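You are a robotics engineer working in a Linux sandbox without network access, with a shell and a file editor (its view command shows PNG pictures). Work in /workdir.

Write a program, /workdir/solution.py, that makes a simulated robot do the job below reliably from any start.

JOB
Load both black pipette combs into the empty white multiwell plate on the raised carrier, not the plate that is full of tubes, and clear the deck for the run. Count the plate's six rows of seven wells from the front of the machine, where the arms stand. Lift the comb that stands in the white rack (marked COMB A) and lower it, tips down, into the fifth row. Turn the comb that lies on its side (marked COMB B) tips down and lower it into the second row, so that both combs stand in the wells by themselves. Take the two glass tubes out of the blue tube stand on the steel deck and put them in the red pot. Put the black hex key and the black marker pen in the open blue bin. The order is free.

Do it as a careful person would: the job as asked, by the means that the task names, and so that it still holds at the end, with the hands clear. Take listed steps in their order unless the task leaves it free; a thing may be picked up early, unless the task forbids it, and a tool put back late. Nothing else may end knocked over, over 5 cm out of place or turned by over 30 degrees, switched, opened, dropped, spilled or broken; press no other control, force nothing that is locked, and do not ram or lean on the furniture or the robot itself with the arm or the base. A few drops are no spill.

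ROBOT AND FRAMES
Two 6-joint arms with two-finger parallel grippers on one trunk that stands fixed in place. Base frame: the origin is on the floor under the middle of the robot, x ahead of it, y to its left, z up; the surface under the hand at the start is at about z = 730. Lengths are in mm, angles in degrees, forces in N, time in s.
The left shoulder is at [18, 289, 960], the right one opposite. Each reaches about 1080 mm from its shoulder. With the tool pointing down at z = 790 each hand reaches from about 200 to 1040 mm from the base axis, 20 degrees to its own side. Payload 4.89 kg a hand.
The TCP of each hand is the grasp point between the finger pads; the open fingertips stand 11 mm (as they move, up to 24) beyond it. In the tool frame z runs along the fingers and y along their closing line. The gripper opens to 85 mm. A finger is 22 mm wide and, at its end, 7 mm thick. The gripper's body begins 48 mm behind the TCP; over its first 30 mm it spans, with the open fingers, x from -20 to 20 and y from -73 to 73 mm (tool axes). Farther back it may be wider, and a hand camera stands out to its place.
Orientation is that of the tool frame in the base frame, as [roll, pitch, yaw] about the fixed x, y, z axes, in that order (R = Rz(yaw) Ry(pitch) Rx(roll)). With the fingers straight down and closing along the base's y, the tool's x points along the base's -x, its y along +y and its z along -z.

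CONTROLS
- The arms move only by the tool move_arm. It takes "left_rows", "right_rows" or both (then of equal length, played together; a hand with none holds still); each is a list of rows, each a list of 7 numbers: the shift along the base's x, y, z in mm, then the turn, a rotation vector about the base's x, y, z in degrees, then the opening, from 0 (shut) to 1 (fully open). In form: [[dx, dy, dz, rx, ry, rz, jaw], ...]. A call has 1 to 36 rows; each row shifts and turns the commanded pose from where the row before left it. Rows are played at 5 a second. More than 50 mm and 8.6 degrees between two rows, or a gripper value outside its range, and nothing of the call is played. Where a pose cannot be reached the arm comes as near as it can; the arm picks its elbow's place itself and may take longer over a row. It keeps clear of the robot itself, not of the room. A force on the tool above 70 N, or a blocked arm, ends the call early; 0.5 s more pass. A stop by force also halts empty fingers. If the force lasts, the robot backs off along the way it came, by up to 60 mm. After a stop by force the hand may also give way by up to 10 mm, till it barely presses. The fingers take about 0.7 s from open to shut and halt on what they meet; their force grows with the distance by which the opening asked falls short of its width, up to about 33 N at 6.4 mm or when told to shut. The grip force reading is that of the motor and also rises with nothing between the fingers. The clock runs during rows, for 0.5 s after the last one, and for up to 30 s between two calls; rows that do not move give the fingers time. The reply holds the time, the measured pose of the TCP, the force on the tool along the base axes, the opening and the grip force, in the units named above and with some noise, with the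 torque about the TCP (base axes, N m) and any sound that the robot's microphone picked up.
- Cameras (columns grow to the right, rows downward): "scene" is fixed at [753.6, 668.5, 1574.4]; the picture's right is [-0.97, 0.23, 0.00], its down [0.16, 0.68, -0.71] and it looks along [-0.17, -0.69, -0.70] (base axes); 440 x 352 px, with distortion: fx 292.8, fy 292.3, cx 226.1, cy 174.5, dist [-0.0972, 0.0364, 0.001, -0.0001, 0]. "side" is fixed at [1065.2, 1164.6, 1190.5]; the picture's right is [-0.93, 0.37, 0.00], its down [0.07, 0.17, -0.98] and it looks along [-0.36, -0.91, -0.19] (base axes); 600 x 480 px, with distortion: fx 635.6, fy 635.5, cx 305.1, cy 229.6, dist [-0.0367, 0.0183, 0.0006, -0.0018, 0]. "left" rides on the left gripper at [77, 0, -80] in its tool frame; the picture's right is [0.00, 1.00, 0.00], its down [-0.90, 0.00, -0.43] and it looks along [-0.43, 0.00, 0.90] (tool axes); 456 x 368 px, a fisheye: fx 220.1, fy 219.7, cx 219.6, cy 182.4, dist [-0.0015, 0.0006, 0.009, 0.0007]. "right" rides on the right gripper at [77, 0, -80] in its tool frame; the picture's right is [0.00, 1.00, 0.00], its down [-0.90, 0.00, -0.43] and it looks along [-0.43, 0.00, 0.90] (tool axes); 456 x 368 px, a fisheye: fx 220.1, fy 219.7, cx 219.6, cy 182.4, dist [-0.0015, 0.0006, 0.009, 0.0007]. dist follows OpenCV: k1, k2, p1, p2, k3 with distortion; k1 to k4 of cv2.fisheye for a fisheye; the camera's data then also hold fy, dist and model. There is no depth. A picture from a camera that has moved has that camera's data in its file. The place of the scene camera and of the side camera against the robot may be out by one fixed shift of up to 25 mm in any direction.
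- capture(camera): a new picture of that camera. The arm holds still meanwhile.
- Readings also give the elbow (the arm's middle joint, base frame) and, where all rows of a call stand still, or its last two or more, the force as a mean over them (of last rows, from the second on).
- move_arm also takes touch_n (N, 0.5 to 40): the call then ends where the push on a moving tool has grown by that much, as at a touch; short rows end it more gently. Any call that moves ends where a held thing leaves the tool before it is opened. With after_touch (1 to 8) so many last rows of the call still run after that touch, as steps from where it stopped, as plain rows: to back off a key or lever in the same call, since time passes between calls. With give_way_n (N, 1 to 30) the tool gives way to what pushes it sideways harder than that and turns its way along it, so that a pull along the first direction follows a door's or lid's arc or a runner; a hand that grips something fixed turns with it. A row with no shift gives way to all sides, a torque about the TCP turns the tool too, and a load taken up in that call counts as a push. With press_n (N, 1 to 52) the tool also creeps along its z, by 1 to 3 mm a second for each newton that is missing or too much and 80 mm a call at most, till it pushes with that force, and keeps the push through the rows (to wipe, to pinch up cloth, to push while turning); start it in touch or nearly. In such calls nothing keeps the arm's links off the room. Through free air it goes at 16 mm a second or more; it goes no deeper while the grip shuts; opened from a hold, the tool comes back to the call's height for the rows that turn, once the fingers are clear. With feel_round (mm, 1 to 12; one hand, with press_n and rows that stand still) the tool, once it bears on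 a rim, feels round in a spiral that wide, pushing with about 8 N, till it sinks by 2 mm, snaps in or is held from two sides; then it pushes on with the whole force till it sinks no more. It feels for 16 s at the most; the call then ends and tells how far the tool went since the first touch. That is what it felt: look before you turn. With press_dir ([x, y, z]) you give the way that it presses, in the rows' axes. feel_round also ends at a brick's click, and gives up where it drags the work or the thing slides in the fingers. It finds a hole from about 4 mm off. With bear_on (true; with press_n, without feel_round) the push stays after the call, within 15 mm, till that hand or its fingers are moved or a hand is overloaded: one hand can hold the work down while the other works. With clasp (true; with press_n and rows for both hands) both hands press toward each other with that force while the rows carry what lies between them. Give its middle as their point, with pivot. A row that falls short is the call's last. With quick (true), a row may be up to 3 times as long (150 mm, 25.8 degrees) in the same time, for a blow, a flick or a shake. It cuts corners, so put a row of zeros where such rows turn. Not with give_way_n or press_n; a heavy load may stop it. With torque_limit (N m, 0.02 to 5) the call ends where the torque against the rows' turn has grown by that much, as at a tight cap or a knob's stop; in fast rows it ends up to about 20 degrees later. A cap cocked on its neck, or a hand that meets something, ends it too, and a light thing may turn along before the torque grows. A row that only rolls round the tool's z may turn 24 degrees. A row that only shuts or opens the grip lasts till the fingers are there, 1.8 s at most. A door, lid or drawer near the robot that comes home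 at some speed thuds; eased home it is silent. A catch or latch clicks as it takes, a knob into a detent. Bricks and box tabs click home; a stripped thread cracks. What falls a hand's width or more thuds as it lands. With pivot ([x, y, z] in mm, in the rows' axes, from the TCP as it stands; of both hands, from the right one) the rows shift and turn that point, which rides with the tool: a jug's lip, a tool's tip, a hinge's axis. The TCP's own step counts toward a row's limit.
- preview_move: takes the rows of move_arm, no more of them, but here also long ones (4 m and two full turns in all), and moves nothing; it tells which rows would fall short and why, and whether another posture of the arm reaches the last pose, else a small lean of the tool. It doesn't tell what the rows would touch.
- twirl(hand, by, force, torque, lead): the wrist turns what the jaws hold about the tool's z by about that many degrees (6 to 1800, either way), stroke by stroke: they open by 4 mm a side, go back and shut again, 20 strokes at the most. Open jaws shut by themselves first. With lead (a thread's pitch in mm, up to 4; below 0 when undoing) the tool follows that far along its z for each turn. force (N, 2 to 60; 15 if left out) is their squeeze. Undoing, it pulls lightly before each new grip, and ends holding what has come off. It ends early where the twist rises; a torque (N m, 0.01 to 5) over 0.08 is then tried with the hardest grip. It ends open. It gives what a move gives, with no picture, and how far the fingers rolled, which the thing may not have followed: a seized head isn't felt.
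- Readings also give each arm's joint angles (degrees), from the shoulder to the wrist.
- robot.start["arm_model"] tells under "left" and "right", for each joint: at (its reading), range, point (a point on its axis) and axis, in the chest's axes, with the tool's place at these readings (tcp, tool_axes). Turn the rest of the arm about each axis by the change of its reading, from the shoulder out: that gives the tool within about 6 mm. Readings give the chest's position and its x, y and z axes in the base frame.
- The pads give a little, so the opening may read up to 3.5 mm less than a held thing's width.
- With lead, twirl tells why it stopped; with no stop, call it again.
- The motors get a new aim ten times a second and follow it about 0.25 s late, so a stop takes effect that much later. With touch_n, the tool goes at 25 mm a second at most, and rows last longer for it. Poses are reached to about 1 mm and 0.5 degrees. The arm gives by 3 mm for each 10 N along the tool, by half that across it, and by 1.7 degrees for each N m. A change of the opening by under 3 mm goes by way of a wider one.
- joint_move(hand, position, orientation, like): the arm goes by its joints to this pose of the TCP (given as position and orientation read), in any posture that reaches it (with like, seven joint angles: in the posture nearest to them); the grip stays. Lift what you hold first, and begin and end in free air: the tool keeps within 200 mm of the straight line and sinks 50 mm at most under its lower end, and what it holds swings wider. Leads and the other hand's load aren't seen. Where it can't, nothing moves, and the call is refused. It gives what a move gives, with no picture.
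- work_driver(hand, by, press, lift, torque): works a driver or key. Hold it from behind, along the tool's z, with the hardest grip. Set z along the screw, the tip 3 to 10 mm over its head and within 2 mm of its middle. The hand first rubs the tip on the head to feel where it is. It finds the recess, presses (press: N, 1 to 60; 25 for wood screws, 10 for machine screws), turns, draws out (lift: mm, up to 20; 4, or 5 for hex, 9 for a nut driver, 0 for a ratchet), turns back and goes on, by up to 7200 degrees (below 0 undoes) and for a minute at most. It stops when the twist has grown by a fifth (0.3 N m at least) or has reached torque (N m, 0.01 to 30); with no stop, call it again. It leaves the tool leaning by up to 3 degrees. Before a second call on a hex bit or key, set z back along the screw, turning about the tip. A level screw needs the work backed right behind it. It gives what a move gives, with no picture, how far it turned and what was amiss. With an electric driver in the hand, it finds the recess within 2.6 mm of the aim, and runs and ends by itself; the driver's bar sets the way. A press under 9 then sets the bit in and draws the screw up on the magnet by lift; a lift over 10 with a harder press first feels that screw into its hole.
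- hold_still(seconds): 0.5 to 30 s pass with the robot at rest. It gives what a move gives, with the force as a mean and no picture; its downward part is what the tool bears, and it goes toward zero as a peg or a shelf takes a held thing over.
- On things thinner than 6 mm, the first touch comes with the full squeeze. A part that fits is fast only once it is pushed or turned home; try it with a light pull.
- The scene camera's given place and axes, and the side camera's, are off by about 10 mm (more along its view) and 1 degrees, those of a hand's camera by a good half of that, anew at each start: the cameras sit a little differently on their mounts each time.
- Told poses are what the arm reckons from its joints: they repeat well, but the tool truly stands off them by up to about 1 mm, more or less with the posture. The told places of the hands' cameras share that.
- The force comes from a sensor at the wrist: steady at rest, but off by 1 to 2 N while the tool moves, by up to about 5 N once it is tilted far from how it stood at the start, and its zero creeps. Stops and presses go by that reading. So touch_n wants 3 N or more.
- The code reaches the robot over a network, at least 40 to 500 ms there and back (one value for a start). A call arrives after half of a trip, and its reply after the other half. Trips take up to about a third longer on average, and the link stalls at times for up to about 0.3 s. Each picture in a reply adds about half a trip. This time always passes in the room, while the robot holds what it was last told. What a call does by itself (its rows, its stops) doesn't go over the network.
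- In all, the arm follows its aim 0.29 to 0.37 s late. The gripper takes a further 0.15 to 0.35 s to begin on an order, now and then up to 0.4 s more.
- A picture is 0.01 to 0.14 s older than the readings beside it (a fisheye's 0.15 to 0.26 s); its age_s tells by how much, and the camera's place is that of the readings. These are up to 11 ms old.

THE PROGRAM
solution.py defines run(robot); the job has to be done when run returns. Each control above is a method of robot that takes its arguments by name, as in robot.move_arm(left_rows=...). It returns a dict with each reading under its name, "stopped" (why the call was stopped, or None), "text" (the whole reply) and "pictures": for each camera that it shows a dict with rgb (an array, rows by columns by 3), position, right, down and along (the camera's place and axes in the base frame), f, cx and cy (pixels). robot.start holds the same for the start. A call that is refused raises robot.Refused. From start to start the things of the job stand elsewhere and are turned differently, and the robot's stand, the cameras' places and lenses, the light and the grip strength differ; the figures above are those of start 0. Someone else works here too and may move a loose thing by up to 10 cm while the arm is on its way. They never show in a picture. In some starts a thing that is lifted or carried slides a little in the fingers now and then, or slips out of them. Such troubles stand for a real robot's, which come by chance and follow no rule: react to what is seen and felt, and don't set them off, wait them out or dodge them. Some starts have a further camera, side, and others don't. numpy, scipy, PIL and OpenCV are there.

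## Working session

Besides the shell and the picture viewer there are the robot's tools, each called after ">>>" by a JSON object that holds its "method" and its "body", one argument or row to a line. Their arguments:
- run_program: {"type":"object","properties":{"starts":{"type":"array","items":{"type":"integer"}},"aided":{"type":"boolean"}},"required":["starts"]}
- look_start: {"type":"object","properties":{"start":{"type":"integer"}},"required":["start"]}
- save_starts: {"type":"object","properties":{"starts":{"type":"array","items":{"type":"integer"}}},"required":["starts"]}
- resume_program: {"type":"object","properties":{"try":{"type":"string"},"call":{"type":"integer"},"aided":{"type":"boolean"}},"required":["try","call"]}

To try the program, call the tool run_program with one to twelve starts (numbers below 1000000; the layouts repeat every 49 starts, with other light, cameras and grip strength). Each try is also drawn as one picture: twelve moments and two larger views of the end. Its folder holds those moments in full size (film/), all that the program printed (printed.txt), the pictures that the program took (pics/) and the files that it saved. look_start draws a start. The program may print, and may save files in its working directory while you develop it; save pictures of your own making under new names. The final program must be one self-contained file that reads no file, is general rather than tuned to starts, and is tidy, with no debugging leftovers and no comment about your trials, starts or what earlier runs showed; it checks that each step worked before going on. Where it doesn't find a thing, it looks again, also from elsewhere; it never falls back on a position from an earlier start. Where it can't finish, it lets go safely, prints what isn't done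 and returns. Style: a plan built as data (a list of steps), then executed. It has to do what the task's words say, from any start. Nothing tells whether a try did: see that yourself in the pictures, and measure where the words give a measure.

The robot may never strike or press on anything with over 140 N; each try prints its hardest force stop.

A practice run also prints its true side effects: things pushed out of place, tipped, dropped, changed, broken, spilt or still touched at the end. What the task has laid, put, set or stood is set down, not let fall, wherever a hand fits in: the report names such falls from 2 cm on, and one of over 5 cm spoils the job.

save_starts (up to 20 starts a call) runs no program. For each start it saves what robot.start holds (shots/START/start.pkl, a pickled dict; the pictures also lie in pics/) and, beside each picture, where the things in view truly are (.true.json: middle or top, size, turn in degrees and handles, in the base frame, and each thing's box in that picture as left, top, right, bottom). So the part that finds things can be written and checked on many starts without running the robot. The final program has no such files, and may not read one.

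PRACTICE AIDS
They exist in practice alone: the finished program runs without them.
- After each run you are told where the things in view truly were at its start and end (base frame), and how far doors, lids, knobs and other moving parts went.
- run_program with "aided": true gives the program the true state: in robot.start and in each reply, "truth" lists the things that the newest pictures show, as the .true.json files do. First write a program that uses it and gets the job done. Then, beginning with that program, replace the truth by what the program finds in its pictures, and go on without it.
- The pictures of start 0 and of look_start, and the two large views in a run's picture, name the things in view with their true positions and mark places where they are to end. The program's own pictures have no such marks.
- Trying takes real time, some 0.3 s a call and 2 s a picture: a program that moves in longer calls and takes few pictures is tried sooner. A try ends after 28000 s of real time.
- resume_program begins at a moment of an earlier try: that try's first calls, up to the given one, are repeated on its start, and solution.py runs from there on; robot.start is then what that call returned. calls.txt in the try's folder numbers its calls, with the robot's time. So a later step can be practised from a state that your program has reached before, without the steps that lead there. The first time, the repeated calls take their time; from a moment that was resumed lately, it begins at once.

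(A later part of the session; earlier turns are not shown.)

```bash
cd /workdir && cat src/p2_view.py src/p3_shape.py
```

```text
# ---------------------------------------------------------------- pictures

GREY, RED, BLUE, YELLOW = range(4)
FULL_CONTRAST = np.array([0.25, 0.25, 0.2, 0.06])


def pick(image, pixels):
    """Values of an image between its pixels."""
    pixels = np.asarray(pixels, np.float32)
    if pixels.size == 0:
        return np.zeros(pixels.shape[:-1] + image.shape[2:], image.dtype)
    values = cv2.remap(image, pixels.reshape(-1, pixels.shape[-2], 2), None, cv2.INTER_LINEAR,
                       borderMode=cv2.BORDER_REPLICATE)
    return values.reshape(pixels.shape[:-1] + image.shape[2:])


class View:
    """A picture of a fisheye hand camera, with its geometry and colour channels."""

    def __init__(self, picture, mount, tool, gap):
        self.rgb = np.asarray(picture["rgb"], np.float32)
        self.focal = np.array([picture["f"], picture["fy"]])
        self.centre = np.array([picture["cx"], picture["cy"]])
        self.bend = np.r_[np.asarray(picture["dist"])[::-1], 1.0]
        self.given = shift(picture["position"])
        axes = np.array([picture["right"], picture["down"], picture["along"]]).T
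        self.given[:3, :3] = Rotation.from_matrix(axes).as_matrix()
        self.grey, self.tool, self.gap, self._kept = self.rgb.mean(2), tool, gap, {}
        self.covers = []
        self.remount(mount)

    def remount(self, mount):
        self.camera = self.given @ shift(mount[:3]) @ turn(mount[3:])
        self.eye = self.camera[:3, 3]
        self._kept.pop("field", None)
        return self

    def project(self, points):
        local = (np.asarray(points, float) - self.eye) @ self.camera[:3, :3]
        angle = np.arctan2(np.linalg.norm(local[..., :2], axis=-1), local[..., 2])
        angle = np.minimum(angle, 1.6)
        radius = angle * np.polyval(self.bend, angle ** 2)
        return unit(local[..., :2]) * radius[..., None] * self.focal + self.centre

    def rays(self, pixels):
        flat = (np.asarray(pixels, float) - self.centre) / self.focal
        radius = angle = np.linalg.norm(flat, axis=-1, keepdims=True)
        for _ in range(10):
            angle = angle - 0.8 * (angle * np.polyval(self.bend, angle ** 2) - radius)
        return np.concatenate([unit(flat) * np.sin(angle), np.cos(angle)], -1) @ self.camera[:3, :3].T

    def on_level(self, pixels, height):
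        rays = self.rays(pixels)
        return self.eye + rays * (height - self.eye[2]) / np.minimum(rays[..., 2:], -1e-3)

    def layers(self, blur):
        """Grey, redness, blueness and yellowness of the picture, smoothed."""
        if blur not in self._kept:
            plain = self.rgb[(self.grey > 70) & (self.grey < 225)]
            cast = np.median(plain / plain.mean(1)[:, None], 0)
            unclipped = np.clip((255 - self.rgb.max(2)) / 10, 0, 1)
            red, green, blue = np.moveaxis(self.rgb / cast, 2, 0)
            stack = np.dstack([self.grey, (red - np.maximum(green, blue)).clip(0), (blue - red).clip(0),
                               (np.minimum(red, green) - blue).clip(0) * unclipped])
            self._kept[blur] = cv2.GaussianBlur(stack.astype(np.float32), (0, 0), blur)
        return self._kept[blur]

    @property
    def field(self):
        """Where the picture shows neither the gripper nor the rim of the lens."""
        if "field" not in self._kept:
            field = np.zeros(self.grey.shape, np.uint8)
            cv2.circle(field, tuple(int(v) for v in self.centre), int(1.04 * self.focal[0]), 1, -1)
            field[[0, 1, -2, -1], :] = field[:, [0, 1, -2, -1]] = 0
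            for low, high in hand_boxes(self.gap):
                outline = self.project(apply(self.tool, box_points(low, high, 12)))
                cv2.fillConvexPoly(field, cv2.convexHull(outline.astype(np.int32)), 0)
            self._kept["field"] = cv2.erode(field, np.ones((5, 5), np.uint8))
        return self._kept["field"]

    def shows(self, points):
        """Which points lie in the open field and behind none of the covers."""
        shown = pick(self.field, self.project(points)) > 0
        for cover in self.covers:
            shown &= ~cover.hides(self.eye, points)
        return shown

    def shade(self):
        """The brightness of small dark things as a part of that of their ground."""
        if "shade" not in self._kept:
            disc = cv2.getStructuringElement(cv2.MORPH_ELLIPSE, (27, 27))
            ground = cv2.morphologyEx(cv2.GaussianBlur(self.grey, (0, 0), 1), cv2.MORPH_CLOSE, disc)
            self._kept["shade"] = self.grey / np.maximum(ground, 1), ground
        return self._kept["shade"]

    def marks(self, layer):
        """Pixels of a strong colour; for the grey layer, those of small dark things."""
        if layer == GREY:
            mask = cv2.GaussianBlur(self.shade()[0], (0, 0), 0.8) < 0.72
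        else:
            smooth = self.layers(1.5)
            mask = smooth[..., layer] > 1.2 * FULL_CONTRAST[layer] * (smooth[..., GREY] + 25)
        return np.argwhere(mask & (self.field > 0))[:, ::-1]

    def dark_spots(self, cut):
        """Middles of the small dark spots that lie on a light ground."""
        if cut not in self._kept:
            self._kept[cut] = self._spots(cut)
        return self._kept[cut]

    def _spots(self, cut):
        shade, ground = self.shade()
        count, labels, stats, _ = cv2.connectedComponentsWithStats(
            ((shade < cut) & (ground > 90)).astype(np.uint8))
        spots = []
        for label in range(1, count):
            x, y, width, height, area = stats[label]
            if area < 14 or max(width, height) > 27 or min(x, y) < 3 \
                    or x + width > shade.shape[1] - 3 or y + height > shade.shape[0] - 3:
                continue
            patch = np.s_[y - 1:y + height + 1, x - 1:x + width + 1]
            weight = cv2.dilate((labels[patch] == label).astype(np.uint8), np.ones((3, 3))) \
                * np.clip((cut + 0.12 - shade[patch]) / 0.24, 0, 1)
            spots.append([(weight * index).sum() / weight.sum() for index in np.mgrid[patch][::-1]])
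        return np.array(spots).reshape(-1, 2)


# ---------------------------------------------------------------- grids of holes

class Grid:
    """Level rows of dark holes. In its frame x counts the rows away from the robot."""

    def __init__(self, rows, row_pitch, heights, cut):
        self.counts, self.pitch = np.array([rows, 7]), np.array([row_pitch, 28.32])
        self.heights, self.cut = heights, cut
        index = np.array(list(np.ndindex(rows, 7))) - (self.counts - 1) / 2
        self.holes = np.c_[index * self.pitch, np.zeros(len(index))]

    def find(self, view):
        """The pose of the grid if a picture shows it from end to end, else None."""
        rays = view.rays(view.dark_spots(self.cut))
        rays = rays[rays[:, 2] < -0.5]
        spots = (rays[:, 0] + 1j * rays[:, 1]) / -rays[:, 2]
        best = (0.55 * len(self.holes), 0.0, None)
        for origin in spots:
            for neighbour in spots[np.argsort(np.abs(spots - origin))[1:5]]:
                scale = (neighbour - origin) / (1j * self.pitch[1])
                if self.heights[0] < view.eye[2] - 1 / abs(scale) < self.heights[1] and scale.real > 0:
                    best = max(best, self._grow(view, spots, origin, scale), key=lambda b: b[:2])
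        return best[2]

    def _grow(self, view, spots, origin, scale):
        """Spread a lattice from one spot: how many spots it takes in, how well, and its pose."""
        for reach in (1, 2, 6):
            local = (spots - origin) / scale
            index = np.round(np.c_[local.real, local.imag] / self.pitch)
            ideal = (index * self.pitch) @ [1, 1j]
            good = (np.abs(local - ideal) < 4.5) & (np.abs(index) <= np.minimum(reach, self.counts - 1)).all(1)
            if good.sum() < 2:
                return 0, 0.0, None
            (scale, origin), *_ = np.linalg.lstsq(np.c_[ideal, ideal * 0 + 1][good], spots[good], rcond=None)
        index = index[good]
        corners = -np.array(list(np.ndindex(*self.counts)))
        inside = ((index >= corners[:, None]) & (index < corners[:, None] + self.counts)).all(2).sum(1)
        middle = ((corners[inside.argmax()] + (self.counts - 1) / 2) * self.pitch) @ [1, 1j]
        middle = (origin + scale * middle) / abs(scale)
        pose = placed(view.eye[0] + middle.real, view.eye[1] + middle.imag,
                      view.eye[2] - 1 / abs(scale), np.degrees(np.angle(scale)))
        certain = (inside > inside.max() - min(self.counts) / 3).sum() == 1
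        return inside.max(), -np.abs(local - ideal)[good].mean(), pose if certain else None

    def match(self, view, pose, gate):
        """The holes that have a dark spot within gate pixels, and those spots."""
        spots = np.r_[view.dark_spots(self.cut), [[-99.0, -99.0]]]
        distance = np.linalg.norm(view.project(apply(pose, self.holes))[:, None] - spots, axis=2)
        good = distance.min(1) < gate
        return self.holes[good], spots[distance.argmin(1)[good]]

    def calibrate(self, views):
        """The grid's pose and the camera's mount from pictures with differently turned hands."""
        found = [(view, self.find(view.remount(np.zeros(6)))) for view in views]
        found = [(view, pose) for view, pose in found if pose is not None]
        if len(found) < 3:
            raise Failed("too few clear pictures of the holes")
        guess = np.median([np.r_[pose[:3, 3], bearing(pose[:3, 0])] for _, pose in found], axis=0)
        seen = [(view, *self.match(view, pose, 4.0)) for view, pose in found
                if np.linalg.norm(pose[:3, 3] - guess[:3]) < 45]
        unknown = np.r_[guess, np.zeros(6)]

        def errors(values):
            misses = [view.remount(values[4:]).project(apply(placed(*values[:4]), holes)) - spots
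                      for view, holes, spots in seen]
            return np.r_[np.concatenate(misses).ravel(), 0.3 * values[4:] / [6, 6, 15, 0.6, 0.6, 0.6]]

        for gate in (4.0, 2.0, 1.2, None):
            fit = least_squares(errors, unknown, loss="soft_l1", f_scale=0.4)
            unknown = fit.x
            if gate:
                seen = [(view, *self.match(view.remount(unknown[4:]), placed(*unknown[:4]), gate))
                        for view in views]
        if sum(len(holes) > 0.45 * len(self.holes) for _, holes, _ in seen) < 4 or fit.fun.std() > 0.5:
            raise Failed("the pictures of the holes do not agree")
        return placed(*unknown[:4]), unknown[4:]


WELLS = Grid(6, 30.25, (DECK + 150, DECK + 350), 0.5)
RACK_HOLES = Grid(1, 30.0, (DECK + 5, DECK + 90), 0.6)



# ---------------------------------------------------------------- shapes and their edges

# How the outline of a part shows: (layer, sign of inside against outside or 0, weight)
BLACK, WHITE, PLAIN = [(GREY, -1, 1.0)], [(GREY, 1, 1.0)], [(GREY, 0, 1.0)]
GLASS, CREAM = [(GREY, 0, 0.5)], [(GREY, 0, 1.0), (YELLOW, 1, 1.0)]


class Solid:
    """A convex part between two rings of corners."""

    def __init__(self, lower, upper, look, opaque=True, crease=0.5):
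        self.corners, self.look, self.opaque, self.crease = np.r_[lower, upper], look, opaque, crease
        count, middle = len(lower), self.corners.mean(0)
        this, following = np.arange(count), np.roll(np.arange(count), -1)
        faces = [[a, b, b + count] for a, b in zip(this, following)]
        faces = self.corners[faces + [[0, 1, 2], [count, count + 1, count + 2]]]
        normals = unit(np.cross(faces[:, 1] - faces[:, 0], faces[:, 2] - faces[:, 0]))
        self.normals = normals * np.sign(((faces[:, 0] - middle) * normals).sum(1))[:, None]
        self.offsets = (faces[:, 0] * self.normals).sum(1)
        self.ends = self.corners[np.r_[np.c_[this, following], np.c_[this, following] + count,
                                       np.c_[following, following + count]]]
        self.sides = np.c_[np.tile(this, 3), np.r_[this * 0 + count, this * 0 + count + 1, following]]
        self.sharp = self.normals[self.sides].prod(1).sum(1) < 0.75

    def edges(self, eye, spacing):
        """Points on the edges that face an eye, their outward directions and how they show."""
        facing = (self.normals @ eye > self.offsets)[self.sides].sum(1)
        chosen = np.flatnonzero((facing == 1) | ((facing == 2) & self.sharp & (self.crease > 0)))
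        runs = self.ends[chosen, 1] - self.ends[chosen, 0]
        outward = unit(np.cross(runs, self.ends[chosen, 0] - eye))
        outward *= np.sign((outward * self.normals[self.sides[chosen]].sum(1)).sum(1))[:, None]
        sights = self.ends[chosen].mean(1) - eye
        lengths = np.linalg.norm(np.cross(runs, unit(sights)), axis=1) / np.linalg.norm(sights, axis=1)
        passed = np.r_[0, np.cumsum(lengths)]
        marks = np.arange(spacing / 2, passed[-1], spacing)
        edge = np.searchsorted(passed, marks) - 1
        points = self.ends[chosen[edge], 0] + runs[edge] * ((marks - passed[edge]) / lengths[edge])[:, None]
        rows, outline = np.c_[points, outward[edge]], facing[chosen[edge]] == 1
        groups = [(outline, look) for look in self.look] + [(~outline, (GREY, 0, self.crease))]
        return np.vstack([np.c_[rows[mask], np.tile(look, (mask.sum(), 1))] for mask, look in groups])

    def hides(self, eye, points):
        """Which points lie behind or inside this part."""
        start = self.normals @ eye - self.offsets + 0.05
        slope = (points - eye) @ self.normals.T
        cut = -start / np.where(np.abs(slope) < 1e-9, 1e-9, slope)
        enter, leave = np.where(slope < 0, cut, 0).max(1), np.where(slope >= 0, cut, 1).min(1)
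        return enter < leave


def prism(ring, low, high, look, pose=np.eye(4), taper=1.0, **options):
    ring, middle = np.array(ring, float), np.mean(ring, 0)
    lower = np.c_[ring, np.full(len(ring), low)]
    upper = np.c_[middle + (ring - middle) * taper, np.full(len(ring), high)]
    return Solid(apply(pose, lower), apply(pose, upper), look, **options)


def block(low, high, look, **options):
    ring = [(low[0], low[1]), (high[0], low[1]), (high[0], high[1]), (low[0], high[1])]
    return prism(ring, low[2], high[2], look, **options)


def rod(x, y, radius, low, high, look, **options):
    angles = np.radians(np.arange(0, 360, 15))
    return prism(np.c_[np.cos(angles), np.sin(angles)] * radius + [x, y], low, high, look, **options)


def moved(pose, moves, about):
    """A pose after each of some small moves (shift and rotation vector) in the frame given."""
    steps = np.tile(np.eye(4), (len(moves), 1, 1))
    steps[:, :3, :3] = Rotation.from_rotvec(moves[:, 3:], degrees=True).as_matrix()
    steps[:, :3, 3] = moves[:, :3]
    return about @ steps @ inverse(about) @ pose


class Shape:
    """Convex parts that can be fitted to the edges in pictures; grain is the size of its features."""

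    def __init__(self, parts, grain):
        self.parts, self.grain = parts, grain
        self.corners = np.vstack([part.corners for part in parts])

    def edges(self, view, pose, spacing=4.0):
        """Rows of point, outward direction, layer, sign and weight in view, and the weight out of it."""
        eye = apply(inverse(pose), view.eye)
        rows = np.vstack([part.edges(eye, spacing / view.focal[0]) for part in self.parts])
        for part in self.parts:
            if part.opaque:
                rows = rows[~part.hides(eye, rows[:, :3] + 0.1 * rows[:, 3:6])]
        shown = view.shows(apply(pose, rows[:, :3]))
        return rows[shown], rows[~shown, 8].sum()

    def coarseness(self, view, pose):
        """The grain in pixels."""
        return self.grain * view.focal[0] / np.linalg.norm(apply(pose, self.corners.mean(0)) - view.eye)

    @staticmethod
    def _drawn(view, pose, rows):
        pixels = view.project(apply(pose, rows[:, :3]))
        return pixels, unit(view.project(apply(pose, rows[:, :3] + 0.3 * rows[:, 3:6])) - pixels)

    @staticmethod
    def _steps(view, rows, pixels, outward, scale):
        """The step across each edge, signed as expected, and the step that counts as a full one."""
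        image = view.layers(0.6 * scale)
        inner, outer = pick(image, pixels - scale * outward), pick(image, pixels + scale * outward)
        layer = rows[:, 6].astype(int)
        step = (inner - outer)[..., np.arange(len(rows)), layer]
        full = FULL_CONTRAST[layer] * ((inner + outer)[..., GREY] / 2 + 25)
        return np.where(rows[:, 7] == 0, np.abs(step), step * rows[:, 7]), full

    def agreement(self, views, trials, coarse):
        """How well the pictures show the shape's edges at poses close to the first one."""
        total, weight = np.zeros(len(trials)), 1.0
        for view in views:
            scale = np.clip(np.round(2 * coarse * self.coarseness(view, trials[0])) / 2, 1.5, 8)
            rows, unseen = self.edges(view, trials[0], 2.5 * scale)
            pixels = view.project(rows[:, :3] @ trials[:, :3, :3].transpose(0, 2, 1) + trials[:, None, :3, 3])
            step, full = self._steps(view, rows, pixels, self._drawn(view, trials[0], rows)[1], scale)
            total += (np.tanh(step / full) * (pick(view.field, pixels) > 0)) @ rows[:, 8]
            weight += rows[:, 8].sum() + 0.25 * unseen
        return total / weight

    def score(self, views, pose):
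        """The part of the shape's edges that meets sharp edges in the pictures."""
        total, weight = 0.0, 1.0
        for view in views:
            rows, unseen = self.edges(view, pose)
            misses, weights = self._misses(view, pose, rows, 2.5)
            total += weights @ np.exp(-0.5 * (misses / 1.2) ** 2)
            weight += rows[:, 8].sum() + 0.25 * unseen
        return total / weight

    def search(self, views, pose, spread, about):
        """The best pose within about the spread (mm and degrees, in the frame given) of a guess."""
        random, best, width = np.random.default_rng(1), np.zeros(6), np.array(spread, float)
        for coarse in (1.0, 1.0, 0.8, 0.6, 0.5, 0.4, 0.3):
            moves = np.r_[[best], best + width * random.standard_normal((300, 6))]
            value = self.agreement(views, moved(pose, moves, about), coarse)
            value -= 0.002 * ((moves / np.maximum(spread, 1e-6)) ** 2).sum(1)
            leaders = moves[np.argsort(-value)[:10]]
            best, width = leaders[0], 0.35 * width + 0.65 * np.sqrt(((leaders - leaders[0]) ** 2).mean(0))
        return self.refine(views, pose, spread, about, best)

    def refine(self, views, pose, spread, about, move=np.zeros(6)):
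        """Pull the shape's edges onto the nearest edges of the pictures."""
        stiffness = 4 / np.maximum(spread, 1e-3) ** 2
        for reach in (3.5, 3.0, 2.5, 2.0, 2.0, 1.5):
            now, *nudged = moved(pose, move + np.r_[[np.zeros(6)], 0.05 * np.eye(6)], about)
            found = []
            for view in views:
                rows = self.edges(view, now)[0]
                pixels, outward = self._drawn(view, now, rows)
                slopes = [((view.project(apply(trial, rows[:, :3])) - pixels) * outward).sum(1) / 0.05
                          for trial in nudged]
                found.append((np.transpose(slopes), *self._misses(view, now, rows, reach)))
            slopes, misses, weights = map(np.concatenate, zip(*found))
            step = np.zeros(6)
            for _ in range(5):
                trusted = slopes.T * weights / (1 + ((misses - slopes @ step) / (0.4 * reach)) ** 2) ** 2
                step = np.linalg.solve(trusted @ slopes + np.diag(stiffness), trusted @ misses - stiffness * move)
            move = move + step
        return moved(pose, move[None], about)[0]

    def _misses(self, view, pose, rows, reach):
        """How far outward of each edge point the picture has an edge, and how much that counts."""
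        pixels, outward = self._drawn(view, pose, rows)
        offsets = np.arange(-reach - 0.5, reach + 0.6, 0.5)
        step, full = self._steps(view, rows, pixels + offsets[:, None, None] * outward, outward, 1.0)
        offsets, before, middle, after = offsets[1:-1], step[:-2], step[1:-1], step[2:]
        strength = np.tanh(middle / full[1:-1]).clip(0) * (middle >= before) * (middle > after)
        best = (strength * np.exp(-0.5 * (offsets[:, None] / reach) ** 2)).argmax(0), np.arange(len(rows))
        between = 0.25 * (after - before)[best] / np.maximum((2 * middle - before - after)[best], 1e-6)
        return offsets[best[0]] + between.clip(-0.25, 0.25), rows[:, 8] * strength[best] ** 1.5
```

```bash
cd /workdir && cat src/p4_things.py src/p5_cell.py
```

```text
# ---------------------------------------------------------------- the things of the job

class Thing:
    """A kind of thing: its shape, the room it takes and what gives it away in a picture.

    The mark is a layer of the picture and a point of the thing that stands out in it; the
    rests are the ways it can lie on the deck; after a turn by the period it looks the same.
    """

    def __init__(self, shape, bulk, mark, least, rests=(np.eye(4),), period=360):
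        self.shape, self.bulk, self.least, self.period = shape, bulk, least, period
        self.layer, self.mark = mark
        self.rests = [shift(0, 0, DECK - apply(rest, shape.corners)[:, 2].min().clip(max=0)) @ rest
                      for rest in rests]
        self.middle = (shape.corners.min(0) + shape.corners.max(0)) / 2
        self.radius = np.linalg.norm(shape.corners - self.mark, axis=1).max()
        self.points = np.vstack([box_points(*box[:2], 14) for box in bulk])

    def track(self, views, pose, reach=2.0):
        """(score, pose) of the best fit on the same level within some grains of a pose."""
        spread = reach * self.shape.grain
        swing = np.degrees(spread / self.radius) if self.period else 0.0
        pose = self.shape.search(views, pose, [spread, spread, 0, 0, 0, swing], shift(apply(pose, self.mark)))
        return self.shape.score(views, pose), pose

    def guesses(self, view, allowed, floor):
        """Rough (agreement, pose) pairs: the best few for each patch of marks in a picture."""
        step, found = 1.3 * self.shape.grain, {}
        stride = 30 / np.ceil(30 / np.degrees(1.3 * step / self.radius))
        fan = sorted(np.arange(stride / 2 - 15, 15, stride), key=abs) if self.period else [0]
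        for rest in self.rests:
            mark = apply(rest, self.mark)
            spots = view.on_level(view.marks(self.layer), mark[2] + floor)
            steep = unit(view.eye - spots)[:, 2] > 0.6
            spots = np.unique(np.round(spots[steep & allowed(spots) & view.shows(spots), :2] / step), axis=0)
            patches, centred = np.floor(spots * step / 90), shift(-mark[0], -mark[1], floor) @ rest
            for patch in np.unique(patches, axis=0):
                here = spots[(patches == patch).all(1)] * step
                here = here[np.argsort(np.linalg.norm(here - here.mean(0), axis=1))]
                for yaw in range(0, self.period or 1, 30):
                    trials = np.repeat([turn(Z, yaw + more) @ centred for more in fan], len(here), axis=0)
                    trials[:, :2, 3] += np.tile(here, (len(fan), 1))
                    value = self.shape.agreement([view], trials, 1.0)
                    found.setdefault(tuple(patch), []).append((value.max(), trials[value.argmax()]))
        return [guess for group in found.values() for guess in sorted(group, key=lambda g: -g[0])[:4]]

    def spot(self, views, allowed, floor=0.0):
        """(score, pose) of the best fit anywhere in the pictures that is allowed."""
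        def showing(pose):
            return [view for view in views if view.shows(apply(pose, [self.mark]))[0]]

        guesses = [(value + self.shape.agreement(showing(pose), pose[None], 1.0)[0], pose)
                   for view in views for value, pose in self.guesses(view, allowed, floor)
                   if showing(pose) and allowed(apply(pose, self.points)).mean() > 0.85]
        tried = []
        for _, pose in sorted(guesses, key=lambda guess: -guess[0]):
            if len(tried) < 8 and all(np.any(np.greater(apart(pose, other), (self.shape.grain, 10)))
                                      for other in tried):
                tried.append(pose)
        fits = [self.track(showing(pose), pose, 1.2) for pose in tried]
        return max(fits, key=lambda fit: fit[0], default=(0.0, None))


def comb_shape():
    """Origin at the middle tip, x from the glass toward the back plate, z along the handle."""
    parts = [block((12, -100, 54), (28, 100, 98), BLACK, crease=0),
             block((28, -100, 54), (31.5, 100, 98), PLAIN), block((12, -100, 98), (31.5, 100, 103), PLAIN),
             block((3, -50, 103), (31, 50, 112), CREAM), block((3, -29, 112), (31, 29, 119), CREAM),
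             rod(HANDLE_X, 0, 12.5, 119, 161, PLAIN)]
    for y in WELLS.holes[:7, 1]:
        parts += [rod(0, y, 4.5, 0, 15, WHITE, crease=0), rod(0, y, 8.2, 74, 79, PLAIN, crease=0),
                  rod(0, y, 7.5, 22, 88, GLASS, opaque=False, crease=0),
                  rod(0, y, 11.5, 88, 91, GLASS, opaque=False, crease=0)]
    return Shape(parts, 6.0)


def bin_shape():
    """Origin under the middle of the floor, x toward the low front."""
    blue = dict(look=[(BLUE, 1, 1.0)], crease=0)
    walls = [prism([(side * 66, 0), (side * 69, 0), (side * 75, 126), (side * 71, 126)], -115, 115,
                   pose=turn(unit(X + Y + Z), 120), **blue) for side in (-1, 1)]
    return Shape(walls + [block((-114, -68, 0), (113, 68, 5), **blue), block((111, -70, 0), (115, 70, 69), **blue),
                          block((-114, -69, 0), (-111, 69, 112), **blue),
                          block((-116, -73, 112), (-103, 73, 126), **blue)], 14.0)


HANDLE_X = 16.5
FLOOR = 5.0                                  # of the pot and the bin, above the deck
LYING = shift(0, 0, 9) @ turn(Y, 90)

COMB = Thing(comb_shape(),
             [((-7, -92, 0), (7, 92, 54)), ((-12, -101, 54), (32, 101, 103)), ((3, -50, 103), (31, 50, 119)),
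              ((4, -12.5, 119), (29, 12.5, 161), 12.5)],
             (YELLOW, (16, 0, 110)), 0.2, rests=(turn(Y, 90), turn(Y, -85)))
BIN = Thing(bin_shape(),
            [((-118, -76, 0), (118, -66.5, 65)), ((-118, -76, 65), (118, -69.5, 126)),
             ((-118, 66.5, 0), (118, 76, 65)), ((-118, 69.5, 65), (118, 76, 126)),
             ((-118, -76, 0), (-109, 76, 110)), ((-118, -76, 110), (-100, 76, 126)),
             ((108, -76, 0), (118, 76, 70))],
            (BLUE, (0, 0, 60)), 0.3)
POT = Thing(Shape([rod(0, 0, 38.7, 0, 86, [(RED, 1, 1.0)], taper=1.22, crease=0)], 10.0),
            [((-47, -47, 0), (47, 47, 86), 47, 5)], (RED, (0, 0, 60)), 0.3, period=0)
STAND = Thing(Shape([block((-20.3, -92.7, 15), (20.3, 92.7, 50.5), [(BLUE, 1, 1.0)])], 8.0),
              [((-21, -93, 0), (21, 93, 50)), ((-25, -97, 0), (25, 97, 9))], (BLUE, (0, 0, 50)), 0.3, period=180)
TUBE = Thing(Shape([rod(0, 0, 7.5, 22, 89, GLASS, opaque=False, crease=0),
                    rod(0, 0, 11.5, 89, 92, PLAIN, opaque=False, crease=0)], 3.0),
             [((-7.5, -7.5, 0), (7.5, 7.5, 88), 7.5), ((-11.5, -11.5, 88), (11.5, 11.5, 92), 11.5)],
             (GREY, (0, 0, 90)), 0.2)
PEN = Thing(Shape([rod(0, 0, 9, 18, 67, BLACK, pose=LYING, crease=0.7),
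                   rod(0, 0, 8.3, -60.5, 18, GLASS, pose=LYING, crease=0),
                   rod(0, 0, 8.4, -67.5, -60.5, BLACK, pose=LYING, crease=0.7)], 6.0),
            [((-68, -9, 0), (68, 9, 18))], (GREY, (42, 0, 9)), 0.4)
KEY = Thing(Shape([block((-47.5, -2.5, 1), (44, 2.5, 4), BLACK, crease=0),
                   block((42.5, 1, 1), (47.5, 33, 4), BLACK, crease=0)], 3.5),
            [((-48, -3, 0), (48, 3, 5)), ((42, -3, 0), (48, 33, 5))], (GREY, (20, 0, 2.5)), 0.4,
            rests=(np.eye(4), shift(0, 0, 5) @ turn(X, 180)))


# ---------------------------------------------------------------- what the robot knows of the deck

THINGS = {"bin": BIN, "pot": POT, "stand": STAND, "pen": PEN, "key": KEY, "tube": TUBE,
          "comb A": COMB, "comb B": COMB}

# The machine as boxes in the frame of the empty plate's wells, and the rack in that of its free holes
MACHINE = {"carrier": [((-140, -385, -55), (140, 128, 11)), ((-98, -430, -262), (140, 30, -55))],
           "conveyor": [((195, -600, -262), (420, 900, 40)), ((145, -600, -262), (195, 130, -20)),
                        ((145, 505, -262), (195, 900, -20))],
           "panel": [((-285, -800, -262), (0, -505, -150))],
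           "left end": [((0, 640, -262), (420, 1000, -110)), ((-280, 700, -262), (0, 900, -220)),
                        ((-280, 880, -262), (0, 1100, 0))]}
RACK = ((-88, -112, -44), (32, 112, 0))
WELL_TOP, WELL_BOTTOM = 8.6, -27.4           # from the level at which the wells look dark
RACK_ROWS, RACK_DEPTH = 69.0, 38.0

# Where the cameras look first, and the hand attitudes (heading, lean, spin) that calibrate them
PLATE_LOOKOUTS = [(830, -180), (890, -240), (890, -110), (750, -240), (750, -110), (830, 20), (830, -380)]
RACK_LOOKOUTS = [(680, 340), (720, 260), (720, 420), (600, 340), (780, 340), (660, 160), (660, 520)]
DECK_LOOKOUTS = {"right": [(450, -430), (450, -130), (660, -130), (470, 150), (640, -450), (680, 150)],
                 "left": [(880, 100), (620, 120), (820, 330), (470, 300), (470, 0)]}
PLATE_ATTITUDES = [(0, 20, -130), (-30, 30, -100), (30, 30, -100), (-60, 30, -160),
                   (0, 30, 100), (0, 15, 140), (90, 30, 120)]
RACK_ATTITUDES = [(0, 25, -90, -25), (-90, 30, -90, -25), (180, 30, -60, -25), (0, -22, 0, 0),
                  (180, 30, 60, 25), (135, 30, 90, 25), (0, 25, 90, 25)]


class Cell:
    """The two arms, and the poses of all that has been found so far."""

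    def __init__(self, robot):
        self.robot, self.reading = robot, robot.start
        self.left, self.right = Arm(self, "left"), Arm(self, "right")
        self.poses, self.plate, self.rack = {}, None, None
        self.obstacles = {"deck": [Obstacle(np.eye(4), (150, -1500, 0), (1600, 1500, DECK))],
                          "unseen deck": [Obstacle(np.eye(4), (280, -1500, 0), (1600, 1500, DECK + 170))],
                          "unseen machine": [Obstacle(np.eye(4), (600, -700, 0), (1600, 20, DECK + 290))]}

    def other(self, arm):
        return self.left if arm is self.right else self.right

    def note(self, name, pose):
        """Remember where a thing is; None if it is in a hand or lost."""
        self.poses[name] = pose
        self.obstacles[name] = [] if pose is None else [Obstacle(pose, *box) for box in THINGS[name].bulk]

    def around(self, name):
        """The obstacles that can hide a thing or be in its place."""
        skip = (name, "deck", "unseen deck", "pen", "key", "tube")
        return [box for key, group in self.obstacles.items() if key not in skip for box in group]

    def covered(self, name, views):
        for view in views:
            view.covers = self.around(name)
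        return views

    def park(self, arm):
        side = 1 if arm is self.left else -1
        goal = shift(320, 600 * side, 1180) @ pointing(20 * side)
        if apart(arm.pose, goal)[0] > 30:
            arm.travel(goal, settle=0)

    def use(self, arm):
        self.park(self.other(arm))
        return arm

    def look_at(self, arm, point, distance, spin=0):
        """A picture of a point from above, with the least lean that the arm's reach allows."""
        heading = arm.heading(point)
        return arm.look_from(viewpoint(point, distance + more, pointing(heading + veer, lean, spin))
                             for lean in (0, 12, 24, 36, 48) for more in (0, 60) for veer in (0, 25, -25))

    # -- the fixed things, which also calibrate the cameras

    def _calibrate(self, arm, grid, lookouts, viewpoints):
        for lookout in lookouts:
            view = arm.look_from(lookout)
            rough = grid.find(view) if view else None
            if rough is not None:
                views = [view] + [arm.look_from(choices) for choices in viewpoints(rough[:3, 3])]
                try:
                    pose, arm.mount = grid.calibrate([view for view in views if view])
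                    return pose
                except Failed as trouble:
                    print(f"{arm.side} camera: {trouble}")
        raise Failed("no grid of holes found")

    def find_plate(self):
        def above(point, heading, lean, spin):
            return [shift(point) @ pointing(heading, lean + more, spin) @ shift(-LENS) for more in (0, 6, 12)]

        self.plate = self._calibrate(
            self.use(self.right), WELLS,
            [above((x, y, DECK + 550), 0, 20, -130) for x, y in PLATE_LOOKOUTS],
            lambda middle: [above(middle + (-5, 0, 230), *attitude) for attitude in PLATE_ATTITUDES])
        del self.obstacles["unseen machine"]
        self.obstacles.update({name: [Obstacle(self.plate, *box) for box in boxes]
                               for name, boxes in MACHINE.items()})

    def find_rack(self):
        self.rack = self._calibrate(
            self.use(self.left), RACK_HOLES,
            [[shift(x, y, DECK + 420) @ pointing(0, -12) @ shift(-LENS)] for x, y in RACK_LOOKOUTS],
            lambda middle: [[viewpoint(middle, distance, pointing(*attitude[:3]), 10, attitude[3])
                             for distance in (260, 300, 340)] for attitude in RACK_ATTITUDES])
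        self.obstacles["rack"] = [Obstacle(self.rack, *RACK)]
        view = self.look_at(self.left, apply(self.rack, (-RACK_ROWS, 0, 60)), 260)
        guesses = [self.rack @ shift(row, 0, -RACK_DEPTH) @ turn(Z, facing)
                   for row in (-RACK_ROWS, RACK_ROWS) for facing in (0, 180)]
        score, pose = max((self.standing("comb A", [view], guess) for guess in guesses), key=lambda fit: fit[0])
        self.note("comb A", pose if score > COMB.least else None)

    def row(self, number):
        """The frame of a comb that stands upright in this row, counted from the front."""
        return self.plate @ shift(WELLS.holes[7 * (number - 1), 0], 0, WELL_BOTTOM)

    # -- the loose things

    def standing(self, name, views, guess):
        """(score, pose) of a comb that stands in holes near a guess."""
        self.covered(name, views)
        pose = COMB.shape.search(views, guess, [3, 2, 3, 0.7, 6, 1.5], guess @ shift(0, 0, 35))
        return COMB.shape.score(views, pose), pose

    def spot(self, name, views):
        """Look for a thing anywhere on the deck in these pictures; True if it is there."""
        def allowed(points):
            room = np.min([box.distance(points) for box in self.around(name)], axis=0)
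            return (room > -2) & (points[:, 0] > 200) & (np.hypot(points[:, 0], points[:, 1]) < 1150)

        score, pose = THINGS[name].spot(self.covered(name, views), allowed)
        if score > THINGS[name].least:
            self.note(name, pose)
        return score > THINGS[name].least

    def confirm(self, name, view):
        """Find a thing again in a picture, where it was or anywhere else; True if it is there."""
        if self.poses.get(name) is not None:
            score, pose = THINGS[name].track(self.covered(name, [view]), self.poses[name])
            if score > THINGS[name].least:
                self.note(name, pose)
                return True
        return self.spot(name, [view])

    def survey(self):
        """Find the loose things in pictures of the whole deck."""
        arm, views = self.use(self.right), []
        for x, y in DECK_LOOKOUTS["right"]:
            views += filter(None, [self.look_at(arm, np.array([x, y, DECK]), 420)])
            if len(views) >= 4 and all([self.spot(name, views) for name in ("bin", "pot", "stand")]):
                break
        else:
            raise Failed("the bin, the pot and the stand were not all seen")
        self.obstacles.pop("unseen deck", None)
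        for name in ("pen", "key"):
            self.spot(name, views)

    def locate(self, name, arm):
        """The pose of a thing from a close picture; it is searched for if it isn't where it was."""
        thing = THINGS[name]
        sweep = [(hand, np.array([x, y, DECK])) for hand in (arm, self.other(arm))
                 for x, y in DECK_LOOKOUTS[hand.side]]
        while True:
            last = self.poses.get(name)
            if last is not None:
                for distance, spin in ((170, 0), (330, 60)):
                    view = self.look_at(self.use(arm), apply(last, thing.middle), distance + thing.radius, spin)
                    if view and self.confirm(name, view):
                        return self.poses[name]
                self.note(name, None)
                sweep.sort(key=lambda stop: np.linalg.norm(stop[1] - last[:3, 3]))
            if not sweep:
                raise Failed(f"the {name} is nowhere to be seen")
            hand, point = sweep.pop(0)
            view = self.look_at(self.use(hand), point, 380)
            if view:
                self.spot(name, [view])
```

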